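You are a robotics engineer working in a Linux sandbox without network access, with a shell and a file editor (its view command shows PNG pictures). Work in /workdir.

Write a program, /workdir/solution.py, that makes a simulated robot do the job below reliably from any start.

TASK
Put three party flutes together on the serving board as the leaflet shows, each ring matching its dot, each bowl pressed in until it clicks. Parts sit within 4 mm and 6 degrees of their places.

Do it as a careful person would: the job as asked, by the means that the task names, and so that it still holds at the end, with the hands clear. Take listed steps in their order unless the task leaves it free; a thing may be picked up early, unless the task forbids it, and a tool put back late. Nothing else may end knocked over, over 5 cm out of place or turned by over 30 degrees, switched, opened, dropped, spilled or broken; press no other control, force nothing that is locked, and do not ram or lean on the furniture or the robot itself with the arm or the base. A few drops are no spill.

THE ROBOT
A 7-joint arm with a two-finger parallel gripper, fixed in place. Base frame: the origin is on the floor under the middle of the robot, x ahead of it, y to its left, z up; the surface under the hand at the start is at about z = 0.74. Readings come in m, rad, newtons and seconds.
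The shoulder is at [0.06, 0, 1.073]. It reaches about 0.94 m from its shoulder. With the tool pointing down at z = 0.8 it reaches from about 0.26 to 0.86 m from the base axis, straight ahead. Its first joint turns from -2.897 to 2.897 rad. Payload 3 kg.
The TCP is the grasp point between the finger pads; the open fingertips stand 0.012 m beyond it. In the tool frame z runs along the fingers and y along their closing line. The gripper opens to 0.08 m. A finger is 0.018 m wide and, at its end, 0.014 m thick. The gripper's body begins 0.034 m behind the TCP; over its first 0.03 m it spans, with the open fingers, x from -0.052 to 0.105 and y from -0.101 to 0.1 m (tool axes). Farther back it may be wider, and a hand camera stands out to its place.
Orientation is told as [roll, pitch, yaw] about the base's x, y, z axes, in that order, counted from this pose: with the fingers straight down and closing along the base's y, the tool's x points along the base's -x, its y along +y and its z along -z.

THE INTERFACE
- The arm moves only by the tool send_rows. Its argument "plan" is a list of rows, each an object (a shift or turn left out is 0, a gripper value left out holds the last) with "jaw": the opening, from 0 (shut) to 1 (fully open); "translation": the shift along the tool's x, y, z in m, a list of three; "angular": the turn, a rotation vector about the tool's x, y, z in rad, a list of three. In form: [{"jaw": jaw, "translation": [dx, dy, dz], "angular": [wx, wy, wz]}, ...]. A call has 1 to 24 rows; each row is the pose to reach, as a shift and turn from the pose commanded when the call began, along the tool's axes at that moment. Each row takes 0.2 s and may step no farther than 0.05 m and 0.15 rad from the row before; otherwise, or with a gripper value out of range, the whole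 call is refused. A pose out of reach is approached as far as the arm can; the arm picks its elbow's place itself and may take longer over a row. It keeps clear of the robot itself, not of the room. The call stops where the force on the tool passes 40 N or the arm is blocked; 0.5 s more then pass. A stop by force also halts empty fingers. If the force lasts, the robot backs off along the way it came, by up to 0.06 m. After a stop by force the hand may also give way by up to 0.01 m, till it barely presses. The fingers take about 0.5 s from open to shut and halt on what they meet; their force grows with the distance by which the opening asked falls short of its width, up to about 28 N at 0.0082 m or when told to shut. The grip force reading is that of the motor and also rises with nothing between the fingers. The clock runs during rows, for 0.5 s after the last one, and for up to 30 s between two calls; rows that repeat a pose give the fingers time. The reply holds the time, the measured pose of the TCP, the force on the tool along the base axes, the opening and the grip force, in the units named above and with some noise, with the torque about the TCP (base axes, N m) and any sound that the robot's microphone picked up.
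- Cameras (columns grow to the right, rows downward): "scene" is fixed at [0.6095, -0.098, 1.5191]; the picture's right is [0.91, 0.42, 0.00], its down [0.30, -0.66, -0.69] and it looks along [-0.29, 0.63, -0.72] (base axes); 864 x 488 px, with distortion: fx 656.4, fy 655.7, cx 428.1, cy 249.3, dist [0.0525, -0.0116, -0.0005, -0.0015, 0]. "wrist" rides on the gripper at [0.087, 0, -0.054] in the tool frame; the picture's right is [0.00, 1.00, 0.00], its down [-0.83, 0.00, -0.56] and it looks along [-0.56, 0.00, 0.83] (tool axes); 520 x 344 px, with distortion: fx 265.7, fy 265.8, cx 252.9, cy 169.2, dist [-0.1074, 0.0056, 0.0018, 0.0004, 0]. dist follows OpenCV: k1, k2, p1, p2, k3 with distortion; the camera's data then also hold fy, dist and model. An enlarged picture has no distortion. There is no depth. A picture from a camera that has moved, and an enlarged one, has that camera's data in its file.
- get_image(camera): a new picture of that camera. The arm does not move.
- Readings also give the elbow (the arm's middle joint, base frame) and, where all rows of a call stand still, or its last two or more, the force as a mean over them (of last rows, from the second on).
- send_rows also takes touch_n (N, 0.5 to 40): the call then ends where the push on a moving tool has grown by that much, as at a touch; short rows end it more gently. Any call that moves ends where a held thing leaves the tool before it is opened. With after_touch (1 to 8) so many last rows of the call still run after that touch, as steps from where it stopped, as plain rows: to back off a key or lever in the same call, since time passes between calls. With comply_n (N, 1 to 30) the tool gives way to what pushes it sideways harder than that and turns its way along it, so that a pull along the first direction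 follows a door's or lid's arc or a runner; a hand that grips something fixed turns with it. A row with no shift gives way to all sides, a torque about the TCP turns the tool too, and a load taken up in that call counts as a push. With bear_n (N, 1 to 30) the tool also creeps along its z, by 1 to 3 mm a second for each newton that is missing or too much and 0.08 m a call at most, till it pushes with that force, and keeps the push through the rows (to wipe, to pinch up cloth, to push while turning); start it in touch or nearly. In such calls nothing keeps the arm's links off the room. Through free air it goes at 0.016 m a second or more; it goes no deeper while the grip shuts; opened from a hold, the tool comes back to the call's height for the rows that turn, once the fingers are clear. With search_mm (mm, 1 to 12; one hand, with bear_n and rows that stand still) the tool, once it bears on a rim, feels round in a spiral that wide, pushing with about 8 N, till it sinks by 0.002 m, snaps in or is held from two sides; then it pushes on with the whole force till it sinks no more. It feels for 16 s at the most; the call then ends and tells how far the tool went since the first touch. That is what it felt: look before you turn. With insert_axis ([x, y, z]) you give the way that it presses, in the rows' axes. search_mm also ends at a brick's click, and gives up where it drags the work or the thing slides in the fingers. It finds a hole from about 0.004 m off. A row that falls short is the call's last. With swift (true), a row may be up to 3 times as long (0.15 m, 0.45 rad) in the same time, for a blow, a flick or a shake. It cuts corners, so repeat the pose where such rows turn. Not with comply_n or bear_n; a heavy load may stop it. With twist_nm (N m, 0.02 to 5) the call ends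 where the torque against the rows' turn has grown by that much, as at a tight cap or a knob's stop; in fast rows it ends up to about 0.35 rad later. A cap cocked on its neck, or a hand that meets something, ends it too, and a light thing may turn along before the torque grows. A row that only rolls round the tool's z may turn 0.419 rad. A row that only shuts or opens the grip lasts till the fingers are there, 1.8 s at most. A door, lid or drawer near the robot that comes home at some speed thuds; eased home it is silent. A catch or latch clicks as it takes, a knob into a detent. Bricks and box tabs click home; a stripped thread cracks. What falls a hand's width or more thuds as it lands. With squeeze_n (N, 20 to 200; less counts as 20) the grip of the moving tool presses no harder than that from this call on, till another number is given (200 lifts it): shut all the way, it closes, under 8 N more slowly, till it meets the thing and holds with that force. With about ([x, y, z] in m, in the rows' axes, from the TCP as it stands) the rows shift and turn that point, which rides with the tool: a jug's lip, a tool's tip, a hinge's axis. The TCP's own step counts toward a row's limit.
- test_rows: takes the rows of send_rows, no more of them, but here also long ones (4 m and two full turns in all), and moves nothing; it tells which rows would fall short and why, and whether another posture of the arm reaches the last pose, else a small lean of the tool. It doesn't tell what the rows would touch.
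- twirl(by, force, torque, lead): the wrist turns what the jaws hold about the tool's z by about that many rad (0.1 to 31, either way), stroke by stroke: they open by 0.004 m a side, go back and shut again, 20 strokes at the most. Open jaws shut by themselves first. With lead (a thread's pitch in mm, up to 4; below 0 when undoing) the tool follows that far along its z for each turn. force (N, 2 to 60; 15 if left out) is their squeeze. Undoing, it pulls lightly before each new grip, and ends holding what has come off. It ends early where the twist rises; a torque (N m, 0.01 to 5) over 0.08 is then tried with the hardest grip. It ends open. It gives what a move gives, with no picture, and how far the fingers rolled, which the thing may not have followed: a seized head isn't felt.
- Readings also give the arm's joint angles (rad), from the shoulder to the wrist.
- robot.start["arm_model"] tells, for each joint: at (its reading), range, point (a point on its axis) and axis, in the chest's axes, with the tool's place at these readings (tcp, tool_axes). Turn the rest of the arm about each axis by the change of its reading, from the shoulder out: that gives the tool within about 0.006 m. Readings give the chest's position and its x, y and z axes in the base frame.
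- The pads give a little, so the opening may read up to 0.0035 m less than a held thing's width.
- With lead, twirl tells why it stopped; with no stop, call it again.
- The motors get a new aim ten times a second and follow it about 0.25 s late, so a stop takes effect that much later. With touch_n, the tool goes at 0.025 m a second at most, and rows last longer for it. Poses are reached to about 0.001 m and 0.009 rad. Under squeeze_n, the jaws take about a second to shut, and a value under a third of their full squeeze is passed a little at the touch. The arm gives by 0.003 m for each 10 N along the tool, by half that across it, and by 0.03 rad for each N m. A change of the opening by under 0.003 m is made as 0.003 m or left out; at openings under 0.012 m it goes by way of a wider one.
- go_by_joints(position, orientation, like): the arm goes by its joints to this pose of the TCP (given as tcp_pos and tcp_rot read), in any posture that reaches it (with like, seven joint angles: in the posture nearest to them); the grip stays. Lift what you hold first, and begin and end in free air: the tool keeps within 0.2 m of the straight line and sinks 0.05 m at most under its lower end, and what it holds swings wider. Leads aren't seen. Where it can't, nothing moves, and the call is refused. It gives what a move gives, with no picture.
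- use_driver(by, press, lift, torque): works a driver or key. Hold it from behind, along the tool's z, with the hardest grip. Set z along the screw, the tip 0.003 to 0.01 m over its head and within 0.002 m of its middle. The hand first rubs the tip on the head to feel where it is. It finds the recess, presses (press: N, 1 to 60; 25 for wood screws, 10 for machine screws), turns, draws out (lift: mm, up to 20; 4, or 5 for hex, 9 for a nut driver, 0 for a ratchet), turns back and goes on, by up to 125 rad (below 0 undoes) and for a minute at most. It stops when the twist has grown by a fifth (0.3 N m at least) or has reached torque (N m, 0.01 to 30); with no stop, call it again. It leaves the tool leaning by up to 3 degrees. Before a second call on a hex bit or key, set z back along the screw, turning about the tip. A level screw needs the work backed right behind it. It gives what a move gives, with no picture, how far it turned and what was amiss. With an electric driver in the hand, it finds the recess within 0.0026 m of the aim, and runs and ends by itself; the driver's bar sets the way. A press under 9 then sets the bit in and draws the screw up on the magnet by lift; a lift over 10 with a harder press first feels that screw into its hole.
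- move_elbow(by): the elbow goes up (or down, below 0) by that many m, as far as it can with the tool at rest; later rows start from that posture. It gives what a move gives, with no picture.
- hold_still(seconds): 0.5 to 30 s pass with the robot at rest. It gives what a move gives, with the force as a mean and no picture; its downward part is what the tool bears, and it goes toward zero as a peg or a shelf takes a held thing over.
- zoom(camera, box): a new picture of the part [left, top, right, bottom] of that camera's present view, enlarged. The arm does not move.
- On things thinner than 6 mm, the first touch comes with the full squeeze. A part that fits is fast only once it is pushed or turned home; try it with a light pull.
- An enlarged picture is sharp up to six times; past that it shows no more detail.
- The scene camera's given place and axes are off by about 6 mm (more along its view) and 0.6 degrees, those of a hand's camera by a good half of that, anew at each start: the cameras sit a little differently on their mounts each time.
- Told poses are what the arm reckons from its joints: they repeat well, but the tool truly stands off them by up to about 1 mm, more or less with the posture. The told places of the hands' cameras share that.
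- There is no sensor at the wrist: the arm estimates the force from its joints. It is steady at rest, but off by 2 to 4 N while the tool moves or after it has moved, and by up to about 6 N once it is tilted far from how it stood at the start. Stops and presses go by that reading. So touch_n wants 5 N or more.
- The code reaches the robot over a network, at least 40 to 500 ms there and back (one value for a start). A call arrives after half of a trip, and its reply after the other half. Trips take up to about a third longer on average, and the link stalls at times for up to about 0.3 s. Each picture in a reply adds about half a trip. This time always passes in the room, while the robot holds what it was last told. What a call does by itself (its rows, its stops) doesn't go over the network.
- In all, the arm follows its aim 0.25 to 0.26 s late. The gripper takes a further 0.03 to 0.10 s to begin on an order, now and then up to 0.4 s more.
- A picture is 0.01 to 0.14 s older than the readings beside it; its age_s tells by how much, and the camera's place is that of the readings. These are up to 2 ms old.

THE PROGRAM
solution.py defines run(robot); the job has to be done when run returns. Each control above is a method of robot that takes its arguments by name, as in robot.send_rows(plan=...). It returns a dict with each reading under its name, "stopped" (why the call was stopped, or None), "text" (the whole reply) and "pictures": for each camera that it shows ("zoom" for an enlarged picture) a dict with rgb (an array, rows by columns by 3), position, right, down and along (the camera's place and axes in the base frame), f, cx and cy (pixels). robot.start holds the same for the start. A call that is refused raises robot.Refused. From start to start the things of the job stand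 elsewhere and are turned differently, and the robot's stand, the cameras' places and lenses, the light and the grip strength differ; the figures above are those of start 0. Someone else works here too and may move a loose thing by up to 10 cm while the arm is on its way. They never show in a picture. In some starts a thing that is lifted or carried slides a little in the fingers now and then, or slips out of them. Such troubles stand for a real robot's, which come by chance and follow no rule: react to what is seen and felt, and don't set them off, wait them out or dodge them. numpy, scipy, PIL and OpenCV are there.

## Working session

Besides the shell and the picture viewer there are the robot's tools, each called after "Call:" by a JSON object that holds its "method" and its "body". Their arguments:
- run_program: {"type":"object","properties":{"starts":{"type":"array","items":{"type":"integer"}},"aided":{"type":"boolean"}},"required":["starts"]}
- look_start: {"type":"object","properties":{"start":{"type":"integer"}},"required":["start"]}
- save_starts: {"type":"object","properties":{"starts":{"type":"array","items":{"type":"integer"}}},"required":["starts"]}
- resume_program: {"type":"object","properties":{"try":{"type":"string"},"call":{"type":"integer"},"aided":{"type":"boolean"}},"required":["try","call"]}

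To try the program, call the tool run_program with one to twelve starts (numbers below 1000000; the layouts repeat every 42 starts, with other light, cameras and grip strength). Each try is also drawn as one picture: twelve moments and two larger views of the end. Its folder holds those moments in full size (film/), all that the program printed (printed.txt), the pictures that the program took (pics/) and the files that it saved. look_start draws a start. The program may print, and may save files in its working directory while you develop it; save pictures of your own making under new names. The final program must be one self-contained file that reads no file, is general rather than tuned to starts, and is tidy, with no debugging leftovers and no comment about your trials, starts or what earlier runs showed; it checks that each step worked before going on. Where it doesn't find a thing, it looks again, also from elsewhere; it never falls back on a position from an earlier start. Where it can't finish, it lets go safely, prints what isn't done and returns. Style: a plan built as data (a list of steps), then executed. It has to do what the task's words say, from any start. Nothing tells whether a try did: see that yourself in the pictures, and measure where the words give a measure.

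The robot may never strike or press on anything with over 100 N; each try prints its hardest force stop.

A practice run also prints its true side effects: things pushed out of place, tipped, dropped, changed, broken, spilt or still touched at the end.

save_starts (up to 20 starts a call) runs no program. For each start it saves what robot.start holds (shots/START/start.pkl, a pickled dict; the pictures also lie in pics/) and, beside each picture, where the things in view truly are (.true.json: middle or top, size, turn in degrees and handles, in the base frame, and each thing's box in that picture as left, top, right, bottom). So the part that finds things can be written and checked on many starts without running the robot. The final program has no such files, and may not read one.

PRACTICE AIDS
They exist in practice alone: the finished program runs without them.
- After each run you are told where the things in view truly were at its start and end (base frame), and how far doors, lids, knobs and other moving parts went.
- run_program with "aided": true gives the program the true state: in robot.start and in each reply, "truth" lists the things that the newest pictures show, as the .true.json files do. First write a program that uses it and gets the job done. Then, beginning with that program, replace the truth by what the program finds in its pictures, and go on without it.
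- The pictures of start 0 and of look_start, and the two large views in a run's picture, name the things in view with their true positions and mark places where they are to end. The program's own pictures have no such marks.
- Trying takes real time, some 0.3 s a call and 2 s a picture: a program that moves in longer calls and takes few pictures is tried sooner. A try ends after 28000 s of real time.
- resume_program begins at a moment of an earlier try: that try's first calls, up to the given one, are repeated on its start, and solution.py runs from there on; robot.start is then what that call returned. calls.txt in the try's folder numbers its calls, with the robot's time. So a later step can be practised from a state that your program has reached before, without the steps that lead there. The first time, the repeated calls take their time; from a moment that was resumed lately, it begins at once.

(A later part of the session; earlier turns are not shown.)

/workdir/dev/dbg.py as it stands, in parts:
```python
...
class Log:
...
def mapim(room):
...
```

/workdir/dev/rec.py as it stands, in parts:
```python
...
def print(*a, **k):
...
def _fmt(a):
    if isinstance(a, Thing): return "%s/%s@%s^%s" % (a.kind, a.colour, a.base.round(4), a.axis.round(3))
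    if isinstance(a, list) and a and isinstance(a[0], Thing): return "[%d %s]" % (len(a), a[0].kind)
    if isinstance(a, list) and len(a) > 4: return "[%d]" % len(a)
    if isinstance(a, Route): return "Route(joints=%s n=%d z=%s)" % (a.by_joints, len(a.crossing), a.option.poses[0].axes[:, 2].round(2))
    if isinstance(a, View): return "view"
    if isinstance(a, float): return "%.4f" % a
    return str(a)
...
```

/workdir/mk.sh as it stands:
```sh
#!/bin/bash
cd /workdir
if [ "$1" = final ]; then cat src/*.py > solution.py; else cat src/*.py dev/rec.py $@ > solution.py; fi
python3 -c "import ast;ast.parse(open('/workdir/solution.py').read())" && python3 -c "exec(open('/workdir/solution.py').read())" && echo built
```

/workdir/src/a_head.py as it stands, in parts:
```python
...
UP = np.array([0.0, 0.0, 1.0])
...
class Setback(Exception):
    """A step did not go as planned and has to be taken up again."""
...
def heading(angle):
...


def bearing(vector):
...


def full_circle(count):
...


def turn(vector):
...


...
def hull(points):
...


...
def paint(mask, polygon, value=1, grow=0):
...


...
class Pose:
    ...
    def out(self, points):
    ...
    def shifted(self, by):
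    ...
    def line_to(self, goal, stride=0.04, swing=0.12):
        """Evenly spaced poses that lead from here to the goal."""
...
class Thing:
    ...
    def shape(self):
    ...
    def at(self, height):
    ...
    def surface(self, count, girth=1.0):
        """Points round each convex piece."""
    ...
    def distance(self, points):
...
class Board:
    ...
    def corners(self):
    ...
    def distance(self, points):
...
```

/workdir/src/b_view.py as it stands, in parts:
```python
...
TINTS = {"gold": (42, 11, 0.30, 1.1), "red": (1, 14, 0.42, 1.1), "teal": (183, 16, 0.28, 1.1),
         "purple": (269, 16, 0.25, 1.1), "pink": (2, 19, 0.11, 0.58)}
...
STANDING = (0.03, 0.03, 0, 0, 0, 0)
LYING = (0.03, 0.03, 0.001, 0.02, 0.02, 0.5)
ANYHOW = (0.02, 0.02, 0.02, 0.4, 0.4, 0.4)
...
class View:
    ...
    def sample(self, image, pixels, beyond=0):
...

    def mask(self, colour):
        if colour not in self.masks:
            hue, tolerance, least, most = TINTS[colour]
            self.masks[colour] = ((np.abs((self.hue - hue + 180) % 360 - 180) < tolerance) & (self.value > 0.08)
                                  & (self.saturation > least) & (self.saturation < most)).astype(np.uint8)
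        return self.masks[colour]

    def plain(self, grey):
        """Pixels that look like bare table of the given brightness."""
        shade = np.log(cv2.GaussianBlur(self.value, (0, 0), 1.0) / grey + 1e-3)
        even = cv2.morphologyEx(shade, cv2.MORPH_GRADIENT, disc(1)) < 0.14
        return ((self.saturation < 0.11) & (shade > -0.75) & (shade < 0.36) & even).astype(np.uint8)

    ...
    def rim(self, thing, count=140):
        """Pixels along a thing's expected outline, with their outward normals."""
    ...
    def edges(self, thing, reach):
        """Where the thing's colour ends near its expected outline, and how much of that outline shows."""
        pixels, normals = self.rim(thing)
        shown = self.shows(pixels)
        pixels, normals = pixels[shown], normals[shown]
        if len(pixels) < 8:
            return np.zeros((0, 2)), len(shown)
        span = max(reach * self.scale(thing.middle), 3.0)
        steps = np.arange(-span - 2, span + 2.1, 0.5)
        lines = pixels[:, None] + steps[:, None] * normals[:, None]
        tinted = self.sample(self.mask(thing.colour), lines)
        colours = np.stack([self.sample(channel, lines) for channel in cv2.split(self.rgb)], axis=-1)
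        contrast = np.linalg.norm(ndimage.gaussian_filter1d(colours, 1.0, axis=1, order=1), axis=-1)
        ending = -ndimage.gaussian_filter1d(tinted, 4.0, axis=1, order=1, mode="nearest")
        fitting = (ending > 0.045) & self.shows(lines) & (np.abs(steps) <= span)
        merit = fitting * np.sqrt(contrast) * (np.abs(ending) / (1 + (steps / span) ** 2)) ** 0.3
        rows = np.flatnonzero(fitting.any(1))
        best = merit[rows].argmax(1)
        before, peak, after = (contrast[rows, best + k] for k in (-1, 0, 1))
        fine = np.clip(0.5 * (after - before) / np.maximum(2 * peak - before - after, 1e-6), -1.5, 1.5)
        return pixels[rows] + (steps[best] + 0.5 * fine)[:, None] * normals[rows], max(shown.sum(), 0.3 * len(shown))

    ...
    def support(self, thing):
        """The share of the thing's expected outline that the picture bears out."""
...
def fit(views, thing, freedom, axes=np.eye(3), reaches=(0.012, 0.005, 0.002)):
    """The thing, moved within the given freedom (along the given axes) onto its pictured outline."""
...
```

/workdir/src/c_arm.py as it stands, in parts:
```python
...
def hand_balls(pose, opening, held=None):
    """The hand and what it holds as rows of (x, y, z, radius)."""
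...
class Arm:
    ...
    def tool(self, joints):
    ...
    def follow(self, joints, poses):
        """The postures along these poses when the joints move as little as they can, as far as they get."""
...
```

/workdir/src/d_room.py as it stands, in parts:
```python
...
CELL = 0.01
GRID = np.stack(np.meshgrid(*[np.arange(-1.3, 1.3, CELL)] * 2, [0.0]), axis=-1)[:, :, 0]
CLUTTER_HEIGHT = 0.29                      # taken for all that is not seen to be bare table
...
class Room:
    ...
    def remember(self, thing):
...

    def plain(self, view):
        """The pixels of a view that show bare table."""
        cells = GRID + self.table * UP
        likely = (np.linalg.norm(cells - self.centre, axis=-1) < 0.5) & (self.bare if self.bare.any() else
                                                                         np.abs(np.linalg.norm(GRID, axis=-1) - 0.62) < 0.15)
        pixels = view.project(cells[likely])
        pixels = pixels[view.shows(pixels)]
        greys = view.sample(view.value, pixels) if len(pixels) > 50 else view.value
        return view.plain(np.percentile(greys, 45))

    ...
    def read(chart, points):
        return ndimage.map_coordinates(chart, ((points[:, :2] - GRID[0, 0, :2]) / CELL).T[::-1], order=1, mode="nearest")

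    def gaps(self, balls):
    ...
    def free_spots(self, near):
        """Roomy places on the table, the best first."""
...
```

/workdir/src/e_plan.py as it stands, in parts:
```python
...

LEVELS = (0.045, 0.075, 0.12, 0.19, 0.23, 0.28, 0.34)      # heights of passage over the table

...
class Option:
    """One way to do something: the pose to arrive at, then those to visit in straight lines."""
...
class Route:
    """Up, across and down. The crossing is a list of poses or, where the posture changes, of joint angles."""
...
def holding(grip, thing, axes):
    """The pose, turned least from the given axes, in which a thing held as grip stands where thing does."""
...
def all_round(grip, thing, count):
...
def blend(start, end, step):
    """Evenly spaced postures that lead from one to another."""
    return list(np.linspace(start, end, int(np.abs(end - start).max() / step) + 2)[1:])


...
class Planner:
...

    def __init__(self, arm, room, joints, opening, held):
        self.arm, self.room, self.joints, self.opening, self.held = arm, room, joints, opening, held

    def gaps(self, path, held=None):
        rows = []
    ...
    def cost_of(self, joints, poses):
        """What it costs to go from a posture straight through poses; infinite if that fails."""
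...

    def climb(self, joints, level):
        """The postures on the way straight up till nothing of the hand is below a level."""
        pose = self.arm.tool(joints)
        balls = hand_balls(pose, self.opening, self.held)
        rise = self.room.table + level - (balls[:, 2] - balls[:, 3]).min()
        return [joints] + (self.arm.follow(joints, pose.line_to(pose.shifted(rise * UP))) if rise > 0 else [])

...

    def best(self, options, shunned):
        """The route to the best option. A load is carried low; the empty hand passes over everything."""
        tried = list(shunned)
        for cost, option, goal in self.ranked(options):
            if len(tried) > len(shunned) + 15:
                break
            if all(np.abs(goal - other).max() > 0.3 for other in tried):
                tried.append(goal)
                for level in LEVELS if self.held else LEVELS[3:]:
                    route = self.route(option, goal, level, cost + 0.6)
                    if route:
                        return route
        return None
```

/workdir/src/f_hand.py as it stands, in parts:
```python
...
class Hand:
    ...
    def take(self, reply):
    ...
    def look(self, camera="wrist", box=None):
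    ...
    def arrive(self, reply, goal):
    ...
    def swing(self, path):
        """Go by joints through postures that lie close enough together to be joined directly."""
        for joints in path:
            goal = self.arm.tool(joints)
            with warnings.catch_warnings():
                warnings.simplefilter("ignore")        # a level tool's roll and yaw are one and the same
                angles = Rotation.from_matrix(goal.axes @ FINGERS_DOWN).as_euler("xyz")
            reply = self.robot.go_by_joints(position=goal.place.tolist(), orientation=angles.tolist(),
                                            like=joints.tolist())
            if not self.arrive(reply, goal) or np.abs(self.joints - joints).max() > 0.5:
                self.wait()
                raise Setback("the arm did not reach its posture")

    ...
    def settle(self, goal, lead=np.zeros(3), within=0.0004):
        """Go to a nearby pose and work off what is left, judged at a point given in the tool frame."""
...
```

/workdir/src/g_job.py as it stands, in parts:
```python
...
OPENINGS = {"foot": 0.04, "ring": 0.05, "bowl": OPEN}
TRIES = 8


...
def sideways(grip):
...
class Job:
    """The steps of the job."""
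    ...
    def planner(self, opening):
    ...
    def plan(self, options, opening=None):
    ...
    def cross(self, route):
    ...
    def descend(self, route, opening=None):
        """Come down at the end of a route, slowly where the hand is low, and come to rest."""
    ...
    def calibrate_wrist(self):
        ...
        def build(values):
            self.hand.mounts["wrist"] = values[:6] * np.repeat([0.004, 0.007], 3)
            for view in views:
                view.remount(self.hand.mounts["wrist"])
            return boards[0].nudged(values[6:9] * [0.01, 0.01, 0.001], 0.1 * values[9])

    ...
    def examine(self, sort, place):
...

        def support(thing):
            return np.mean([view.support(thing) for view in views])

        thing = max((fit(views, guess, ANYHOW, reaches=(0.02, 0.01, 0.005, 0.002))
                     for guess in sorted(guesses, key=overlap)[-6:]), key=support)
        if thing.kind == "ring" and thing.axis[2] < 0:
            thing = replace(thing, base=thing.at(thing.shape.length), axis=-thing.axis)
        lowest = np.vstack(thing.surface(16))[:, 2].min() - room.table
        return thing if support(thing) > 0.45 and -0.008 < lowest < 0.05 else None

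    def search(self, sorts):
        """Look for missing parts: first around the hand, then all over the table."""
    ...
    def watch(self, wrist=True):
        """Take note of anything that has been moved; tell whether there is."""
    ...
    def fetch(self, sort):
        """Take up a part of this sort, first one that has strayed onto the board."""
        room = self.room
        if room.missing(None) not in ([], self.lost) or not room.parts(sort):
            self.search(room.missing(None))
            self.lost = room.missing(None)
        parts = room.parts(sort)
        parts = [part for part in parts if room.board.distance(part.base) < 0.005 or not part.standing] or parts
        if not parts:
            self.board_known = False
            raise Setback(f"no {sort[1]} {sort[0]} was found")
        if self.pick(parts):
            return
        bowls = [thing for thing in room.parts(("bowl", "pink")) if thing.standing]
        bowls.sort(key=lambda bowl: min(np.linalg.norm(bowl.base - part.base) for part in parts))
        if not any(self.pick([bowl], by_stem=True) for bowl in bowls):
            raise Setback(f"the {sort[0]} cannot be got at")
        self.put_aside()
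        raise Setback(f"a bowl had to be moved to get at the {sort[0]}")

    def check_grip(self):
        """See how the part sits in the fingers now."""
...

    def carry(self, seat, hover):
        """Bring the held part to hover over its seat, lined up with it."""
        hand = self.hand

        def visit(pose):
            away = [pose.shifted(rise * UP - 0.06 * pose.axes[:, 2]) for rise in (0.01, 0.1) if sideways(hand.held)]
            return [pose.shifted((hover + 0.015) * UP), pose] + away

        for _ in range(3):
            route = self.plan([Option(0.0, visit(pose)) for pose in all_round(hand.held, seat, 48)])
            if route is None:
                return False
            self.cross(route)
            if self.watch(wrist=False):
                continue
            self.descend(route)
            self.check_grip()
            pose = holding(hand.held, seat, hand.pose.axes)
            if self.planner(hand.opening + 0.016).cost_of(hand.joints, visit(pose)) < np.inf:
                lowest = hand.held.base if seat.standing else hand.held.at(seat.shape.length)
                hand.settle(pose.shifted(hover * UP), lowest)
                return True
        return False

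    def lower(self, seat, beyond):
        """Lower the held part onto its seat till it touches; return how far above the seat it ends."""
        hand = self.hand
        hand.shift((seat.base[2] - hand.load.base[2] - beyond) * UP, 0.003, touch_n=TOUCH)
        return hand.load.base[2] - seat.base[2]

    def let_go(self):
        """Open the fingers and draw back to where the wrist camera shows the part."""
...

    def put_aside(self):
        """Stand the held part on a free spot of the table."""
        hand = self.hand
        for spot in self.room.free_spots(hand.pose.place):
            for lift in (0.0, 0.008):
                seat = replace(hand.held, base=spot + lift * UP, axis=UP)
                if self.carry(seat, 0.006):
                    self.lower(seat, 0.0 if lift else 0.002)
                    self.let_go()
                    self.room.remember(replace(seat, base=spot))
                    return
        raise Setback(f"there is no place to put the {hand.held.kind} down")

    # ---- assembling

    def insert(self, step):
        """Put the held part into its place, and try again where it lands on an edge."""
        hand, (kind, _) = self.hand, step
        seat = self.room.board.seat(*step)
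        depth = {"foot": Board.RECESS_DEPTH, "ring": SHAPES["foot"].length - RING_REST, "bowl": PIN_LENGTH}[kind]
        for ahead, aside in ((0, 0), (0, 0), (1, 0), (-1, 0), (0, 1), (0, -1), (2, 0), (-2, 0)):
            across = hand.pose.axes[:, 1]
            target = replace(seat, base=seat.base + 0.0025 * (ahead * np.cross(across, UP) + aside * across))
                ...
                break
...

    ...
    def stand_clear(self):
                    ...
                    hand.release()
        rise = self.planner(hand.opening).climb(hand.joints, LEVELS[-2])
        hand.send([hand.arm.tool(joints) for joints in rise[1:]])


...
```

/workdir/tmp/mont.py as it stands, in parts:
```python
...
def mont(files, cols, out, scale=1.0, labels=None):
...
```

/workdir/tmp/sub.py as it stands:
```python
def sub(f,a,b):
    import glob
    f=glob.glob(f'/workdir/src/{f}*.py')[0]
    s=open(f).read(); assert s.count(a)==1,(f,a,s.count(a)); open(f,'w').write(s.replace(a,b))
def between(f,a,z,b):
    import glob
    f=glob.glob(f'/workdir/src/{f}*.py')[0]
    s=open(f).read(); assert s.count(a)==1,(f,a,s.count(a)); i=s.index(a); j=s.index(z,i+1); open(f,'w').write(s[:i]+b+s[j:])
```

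```bash
cd /workdir && git add -A src dev >/dev/null; git -c user.name=a -c user.email=a@b commit -qm second; cat > tmp/p1.py <<'EOF'
import sys; sys.path.insert(0,'tmp')
from sub import *
# ---- planner
sub('e_','LEVELS = (0.045, 0.075, 0.12, 0.19, 0.23, 0.28, 0.34)      # heights of passage over the table',
'''LOW_LEVELS, HIGH_LEVELS = (0.03, 0.065, 0.12), (0.21, 0.26, 0.33)      # heights of passage over the table
SWERVES = np.stack(np.meshgrid(*[0.02 * np.arange(-12, 13)] * 2, [0.0]), axis=-1)[:, :, 0]''')
between('e_','    def climb(self, joints, level):','    def best(self','''    def lowest(self, pose):
        balls = hand_balls(pose, self.opening, self.held)
        return (balls[:, 2] - balls[:, 3]).min() - self.room.table

    def climb(self, joints, level):
        """The postures on the way straight up till nothing of the hand is below a level."""
        pose = self.arm.tool(joints)
        rise = level - self.lowest(pose)
        return [joints] + (self.arm.follow(joints, pose.line_to(pose.shifted(rise * UP), 0.03)) if rise > 0 else [])

    def tolls(self, joints, lift):
        """For each swerve of a posture, how bad it is to be there: near things, out of reach or off the table."""
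        pose, forearm = self.arm.tool(joints).shifted(lift), self.arm.balls(joints)[-9:] + np.r_[lift, 0]
        balls = np.vstack([hand_balls(pose, self.opening, self.held)[::-5], forearm])
        gaps = self.sideroom(balls, SWERVES).min(-1)
        stretch = np.linalg.norm(forearm[3, :3] + SWERVES - self.arm.points[0], axis=-1)
        brink = self.room.read(self.room.to_brink, pose.place + SWERVES) if self.held else np.inf
        return (40 * np.exp(-gaps.clip(0) / 0.01) + 200 * (np.abs(stretch - 0.51) - 0.17).clip(0)
                + 3 * np.exp(-brink / 0.05) + np.linalg.norm(SWERVES, axis=-1))

    def passage(self, start, end):
        """Poses on an even slope from one posture to another that swerve round things, and postures near them."""
        sweep = [start] * 9 + blend(start, end, np.repeat([0.035, 0.07], [4, 3])) + [end] * 8
        poses = [self.arm.tool(joints) for joints in sweep]
        lows = np.array([self.lowest(pose) for pose in poses])
        lifts = np.outer(np.linspace(lows[0], lows[-1], len(lows)) - lows, UP)
        stepping = 0.15 * np.hypot(*np.mgrid[-1:2, -1:2])
        totals = [np.where(SWERVES.any(-1), 1e9, 0)]
        for joints, lift in zip(sweep[1:-1], lifts[1:-1]):
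            cheapest = ndimage.grey_erosion(totals[-1], structure=-stepping, mode="nearest")
            totals.append(cheapest + self.tolls(joints, lift))
        swerves = [np.zeros(3)]
        for total in totals[::-1]:
            steps = np.linalg.norm(SWERVES - swerves[-1], axis=-1) / 0.02
            swerves.append(SWERVES.reshape(-1, 3)[np.where(steps < 1.5, total + 0.15 * steps, np.inf).argmin()])
        swerves = ndimage.uniform_filter1d(np.array(swerves[::-1]), 3, axis=0)
        poses = [pose.shifted(shift) for pose, shift in zip(poses, (lifts + swerves)[:-1])] + poses[-1:]
        kept = [len(poses) - 1]
        for index in range(len(poses) - 2, -1, -1):
            if len(poses[index].line_to(poses[kept[0]], 0.012 if self.held else 0.025, 0.08)) > 1:
                kept.insert(0, index)
        return [poses[index] for index in kept], [sweep[index] for index in kept]

    def route(self, option, goal, level, dearest):
        """The way to an option at a level: in rows if they end in a fair posture, else by joints to the goal."""
        arm = self.arm
        rise, top = self.climb(self.joints, level), self.climb(goal, level)[-1]
        poses, postures = self.passage(rise[-1], top)
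        descent = poses[-1].line_to(option.poses[0], 0.03)
        at_ends = self.gaps([rise[-1], top], self.held)
        for by_joints, margin in ((False, 0.012), (True, 0.02)):
            if by_joints:
                stops = [arm.follow(joints, [pose]) for joints, pose in zip(postures, poses)][::-4][::-1]
                if not all(stops):
                    continue
                crossing = [joints for joints, in stops]
                path = [joints for a, b in zip(rise[-1:] + crossing, crossing) for joints in blend(a, b, 0.06)]
            else:
                crossing, path = poses, arm.follow(rise[-1], poses)
                if len(path) < len(poses):
                    continue
            down = arm.follow(path[-1], descent)
            if (np.all(self.gaps(path, self.held) > np.clip(at_ends - 0.004, 0.002, margin))
                    and len(down) == len(descent) and self.gaps(down, self.held).min() > 0
                    and option.cost + self.cost_of(down[-1], option.poses) < dearest):
                return Route(option, [arm.tool(joints) for joints in rise[1:]], crossing, by_joints, descent)
        return None

''')
sub('e_','for level in LEVELS if self.held else LEVELS[3:]:','for level in LOW_LEVELS + HIGH_LEVELS if self.held else HIGH_LEVELS:')
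sub('e_','int(np.abs(end - start).max() / step) + 2','int(np.abs((end - start) / step).max()) + 2')
sub('e_','''arm, room, joints, opening, held

''','''arm, room, joints, opening, held
        self.sideroom = room.sideroom()

''')
sub('g_','LEVELS[-2]','HIGH_LEVELS[1]')
sub('d_','''        return ndimage.map_coordinates(chart, ((points[:, :2] - GRID[0, 0, :2]) / CELL).T[::-1], order=1, mode="nearest")
''','''        cells = (points - GRID[0, 0]) / CELL
        return ndimage.map_coordinates(chart, [cells[..., 1], cells[..., 0]], order=1, mode="nearest")

    def sideroom(self):
        """A function that tells roughly how much level room balls have when they are shifted in many ways."""
        relief = np.where(self.to_clutter < 0, self.table + CLUTTER_HEIGHT, 0).astype(np.float32)
        solids = [np.vstack(thing.surface(12)) for thing in self.loose + self.seats]
        for points in sorted(solids + ([self.board.corners()] if self.board else []), key=lambda p: p[:, 2].max()):
            paint(relief, hull((points - GRID[0, 0])[:, :2] / CELL), round(points[:, 2].max(), 3))
        tops = np.unique(relief[relief > 0])
        tiers = np.array([CELL * ndimage.distance_transform_edt(relief < top) for top in tops] + [relief * 0 + 1])

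        def room(balls, shifts):
            cells = np.rint((balls[:, :2] + shifts[..., None, :2] - GRID[0, 0, :2]) / CELL).astype(int)
            cells = cells.clip(0, len(GRID) - 1)
            tier = np.searchsorted(tops, balls[:, 2] - balls[:, 3] - 0.015)
            return tiers[tier, cells[..., 1], cells[..., 0]] - balls[:, 3]

        return room
''')
sub('f_','''            if not self.arrive(reply, goal) or np.abs(self.joints - joints).max() > 0.5:''','''            if not self.arrive(reply, goal) or np.abs(self.arm.balls(self.joints) - self.arm.balls(joints)).max() > 0.06:''')
# ---- lax edge masks
between('b_','    def mask(self, colour):','    def plain(self','''    def mask(self, colour, lax=False):
        """The pixels of a colour; if lax, also where it is washed out, and with a bowl's gilt rim."""
        if (colour, lax) not in self.masks:
            hue, tolerance, least, most = TINTS[colour]
            mask = ((np.abs((self.hue - hue + 180) % 360 - 180) < tolerance) & (self.value > 0.08)
                    & (self.saturation > (min(least, 0.25) if lax else least)) & (self.saturation < most))
            if lax and colour == "pink":
                mask |= (self.hue < 53) & (self.saturation > 0.3)
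            self.masks[colour, lax] = mask.astype(np.uint8)
        return self.masks[colour, lax]

''')
sub('b_','tinted = self.sample(self.mask(thing.colour), lines)','tinted = self.sample(self.mask(thing.colour, lax=True), lines)')
sub('g_','np.repeat([0.004, 0.007], 3)','[0.004, 0.004, 0.007, 0.007, 0.007, 0.01]')
# ---- carrying and pecking
between('g_','    def carry(self, seat, hover):','    def lower(self','''    def visit(self, pose, hover):
        """The poses for setting the held part down: over its seat, nearly in it, and away from it."""
        level = sideways(self.hand.held)
        away = [pose.shifted(rise * UP - 0.06 * pose.axes[:, 2]) for rise in ((0.01, 0.1) if level else (0,))]
        return [pose.shifted((hover + 0.012) * UP), pose.shifted((0.002 if level else 0) * UP)] + away

    def carry(self, seats, hover):
        """Bring the held part over the handiest of these seats, given with their costs; return that seat."""
        hand = self.hand
        for _ in range(3):
            route = self.plan([Option(cost, self.visit(pose, hover), seat) for cost, seat in seats
                               for pose in all_round(hand.held, seat, 16 if cost else 48)])
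            if route is None:
                return None
            self.cross(route)
            if self.watch(wrist=False):
                continue
            self.descend(route)
            self.check_grip()
            if self.line_up(route.option.part, hover):
                return route.option.part
        return None

    def line_up(self, seat, hover):
        """Hold the part exactly over a nearby seat; tell whether there is room to set it down there."""
        hand = self.hand
        pose = holding(hand.held, seat, hand.pose.axes)
        if self.planner(hand.opening + 0.016).cost_of(hand.joints, self.visit(pose, hover)) == np.inf:
            return False
        hand.settle(pose.shifted(hover * UP), hand.held.at(seat.shape.length if seat.axis[2] < -0.9 else 0))
        return True

''')
between('g_','    def put_aside(self):','    # ---- assembling','''    def put_aside(self):
        """Put the held part on a free spot: upright, else lying or at a slant from which it falls upright."""
        hand, room, seats = self.hand, self.room, []
        slants = (np.pi / 2,) if hand.held.kind == "bowl" else (0.4, 0.8)
        leanings = [(0, 0)] + list(itertools.product(slants, full_circle(8)))
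        for (rank, spot), (slant, angle) in itertools.product(enumerate(room.free_spots(hand.pose.place)), leanings):
            seat = replace(hand.held, base=spot, axis=turn(slant * heading(angle)) @ UP)
            shift = np.r_[(spot - seat.middle)[:2], room.table - np.vstack(seat.surface(24))[:, 2].min()]
            seats.append((0.2 * rank + 5 * slant, replace(seat, base=spot + shift)))
        seat = self.carry(seats, 0.006)
        if not seat:
            raise Setback(f"there is no place to put the {hand.held.kind} down")
        self.lower(seat, 0.003)
        self.let_go()
        room.remember(room.at_rest(seat))

''')
between('g_','''        for ahead, aside in ((0, 0), (0, 0)''','''        self.put_aside()
        self.board_known''','''        hover = depth + 0.005
        for ahead, aside in PECKS if self.carry([(0, seat)], hover) else ():
            across = hand.pose.axes[:, 1]
            target = replace(seat, base=seat.base + 0.0025 * (ahead * np.cross(across, UP) + aside * across))
            if not self.line_up(target, hover):
                continue
            hand.sounds.clear()
            left = self.lower(seat, 0.0 if kind == "ring" else 0.001)
            if left < min(0.5 * depth, 0.006):
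                return
            hand.shift(0.006 * UP)
''')
sub('g_','TRIES = 8\n','PECKS = ((0, 0), (1, 0), (-1, 0), (2, 0), (-2, 0), (0, 1), (0, -1), (3, 0), (-3, 0))\nTRIES = 8\n')
sub('d_','''    def plain(self, view):''','''    def at_rest(self, thing):
        """The thing as it would come to rest on the bare table from this pose."""
        lying = thing.kind == "bowl" and thing.axis[2] < 0.9
        axis = heading(bearing(thing.axis)) if lying else UP
        middle = np.r_[thing.middle[:2], self.table + (thing.shape.radius if lying else thing.shape.waist)]
        return replace(thing, base=middle - thing.shape.waist * axis, axis=axis)

    def plain(self, view):''')
sub('g_','''        lowest = np.vstack(thing.surface(16))''','''        resting = room.at_rest(thing)
        resting = fit(views, resting, STANDING if resting.standing else LYING)
        if support(resting) > support(thing) - 0.12 and room.board.distance(np.vstack(resting.surface(16))).min() > -0.002:
            thing = resting
        lowest = np.vstack(thing.surface(16))''')
sub('b_','LYING = (0.03, 0.03, 0.001, 0.02, 0.02, 0.5)','LYING = (0.03, 0.03, 0, 0, 0, 0.5)')
EOF
python3 tmp/p1.py
cat > dev/extra.py <<'EOF'
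_cg = Job.check_grip
def _zooms(self):
    if self.hand.held.kind == "bowl" and sideways(self.hand.held):
        for b in ([178,0,328,100],[178,100,328,200],[148,160,358,300]): self.hand.look(box=b)
    self.hand.look("scene")
def _cg2(self):
    _cg(self); _zooms(self)
Job.check_grip = _cg2
_pick = Job.pick
def _pick2(self, *a, **k):
    r = _pick(self, *a, **k)
    if r: self.hand.look(); _zooms(self)
    return r
Job.pick = _pick2
EOF
python3 - <<'EOF'
s=open('/workdir/dev/rec.py').read()
s=s.replace('''"Route(joints=%s n=%d z=%s)" % (a.by_joints, len(a.crossing),''','''"Route(joints=%s n=%d rise=%d z=%s)" % (a.by_joints, len(a.crossing), len(a.rise),''')
s=s.replace('''    if isinstance(a, list) and len(a) > 4''','''    if isinstance(a, list) and a and isinstance(a[0], tuple) and isinstance(a[0][1], Thing): return "[%d %s]" % (len(a), a[0][1].kind)
    if isinstance(a, list) and len(a) > 4''')
open('/workdir/dev/rec.py','w').write(s)
EOF
./mk.sh dev/extra.py; rm -f trace.txt
cat > tmp/t7.py <<'EOF'
# replay carry plans offline and draw them
exec(open('dev/dbg.py').read())
import re
ims=[]
for run in sys.argv[1:]:
    L=Log(run); T=open(L.dir+'/trace.txt').read()
    for m in re.finditer(r'#\d+-(\d+) t=\d+ cpu=\S+ pick\(.*True',T):
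        n=int(m.group(1)); k=min(k for k in L.views if k>n); r=L.room(k); h=L.hand(k)
        if not h.held: continue
        while 'tcp_pos' not in L.calls[n][4]: n-=1
        h.take(L.calls[n][4]); j=Job.__new__(Job); j.hand=h; j.room=r; j.shunned=[]
        mm=re.search(r'fit_part\((\w+), (\w+)\)',T[m.end():])
        if mm.group(1)!=h.held.kind: continue
        seat=r.board.seat(*mm.groups()); t=time.time(); hover={'foot':.011,'ring':.029,'bowl':.017}[seat.kind]
        R=j.plan([Option(0,j.visit(p,hover),seat) for p in all_round(h.held,seat,48)])
        P=j.planner(h.opening)
        if not R: print(run,n,seat.kind,'NONE %.1f'%(time.time()-t)); continue
        ps=[h.arm.tool(q) for q in R.crossing] if R.by_joints else R.crossing
        print(run,n,seat.kind,'%.1fs'%(time.time()-t),R.by_joints,len(ps),'low %.3f'%max(P.lowest(p) for p in ps))
        im=cv2.resize(mapim(r),None,fx=2,fy=2,interpolation=cv2.INTER_NEAREST)
        px=lambda p:(int(((p[0]+1.3)/CELL-70+.5)*4),int((259.5-(p[1]+1.3)/CELL)*4))
        for p in [h.pose]+ps: cv2.line(im,px(p.place),px(p.out([0,0,-.06])),(0,120,0),1); cv2.circle(im,px(p.place),2,(0,255,0),-1)
        c=px(r.centre); ims.append(im[max(c[1]-170,0):c[1]+170,c[0]-190:c[0]+150])
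mont(ims[:30],6,'tmp/m1.png')
EOF
python3 tmp/t7.py 014_start30 014_start33 014_start27 014_start16
```

```text
built
014_start30 35 foot 0.5s False 21 low 0.035
014_start30 58 foot 1.0s False 20 low 0.035
014_start30 93 foot 2.0s False 24 low 0.035
014_start30 133 ring 0.4s False 20 low 0.061
014_start30 159 ring 0.5s False 44 low 0.061
014_start30 183 ring 0.5s False 34 low 0.061
014_start30 230 bowl 0.7s False 30 low 0.051
014_start30 272 bowl 2.4s False 50 low 0.120
014_start30 452 bowl 1.1s False 36 low 0.051
014_start30 493 bowl 1.2s False 52 low 0.051
014_start33 34 foot 0.4s False 10 low 0.035
014_start33 57 foot 0.5s False 23 low 0.035
014_start33 83 foot 0.5s False 27 low 0.035
014_start33 107 ring 0.5s False 27 low 0.061
014_start33 131 ring 0.4s False 20 low 0.061
014_start33 154 ring 1.3s False 27 low 0.120
014_start33 721 bowl 2.3s False 28 low 0.210
014_start33 752 bowl 0.7s False 32 low 0.050
014_start27 35 foot 0.4s False 12 low 0.035
014_start27 58 foot 0.4s False 18 low 0.035
014_start27 82 foot 0.5s False 31 low 0.035
014_start27 153 ring 0.4s False 26 low 0.061
014_start27 174 ring 0.4s False 15 low 0.061
014_start27 196 ring 0.7s False 20 low 0.065
014_start27 219 bowl 1.0s True 15 low 0.051
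014_start27 256 bowl 1.0s True 18 low 0.051
014_start27 298 bowl 1.0s True 18 low 0.051
014_start27 334 bowl 0.6s False 32 low 0.051
014_start27 374 bowl 0.8s True 8 low 0.051
014_start27 415 bowl 0.6s False 32 low 0.051
014_start27 450 bowl 0.7s False 32 low 0.051
014_start27 486 bowl 0.7s False 28 low 0.051
014_start27 525 bowl 0.7s False 28 low 0.051
014_start16 55 foot 0.4s False 15 low 0.035
014_start16 75 foot 0.4s False 17 low 0.035
014_start16 101 foot 0.5s False 24 low 0.035
014_start16 123 ring 0.5s False 34 low 0.061
014_start16 143 ring 0.4s False 16 low 0.061
014_start16 164 ring 0.5s False 22 low 0.061
014_start16 187 bowl 1.3s False 75 low 0.051
014_start16 227 bowl 0.8s False 60 low 0.051
014_start16 272 bowl 0.7s False 36 low 0.050bash: git: command not found
bash: git: command not found
```

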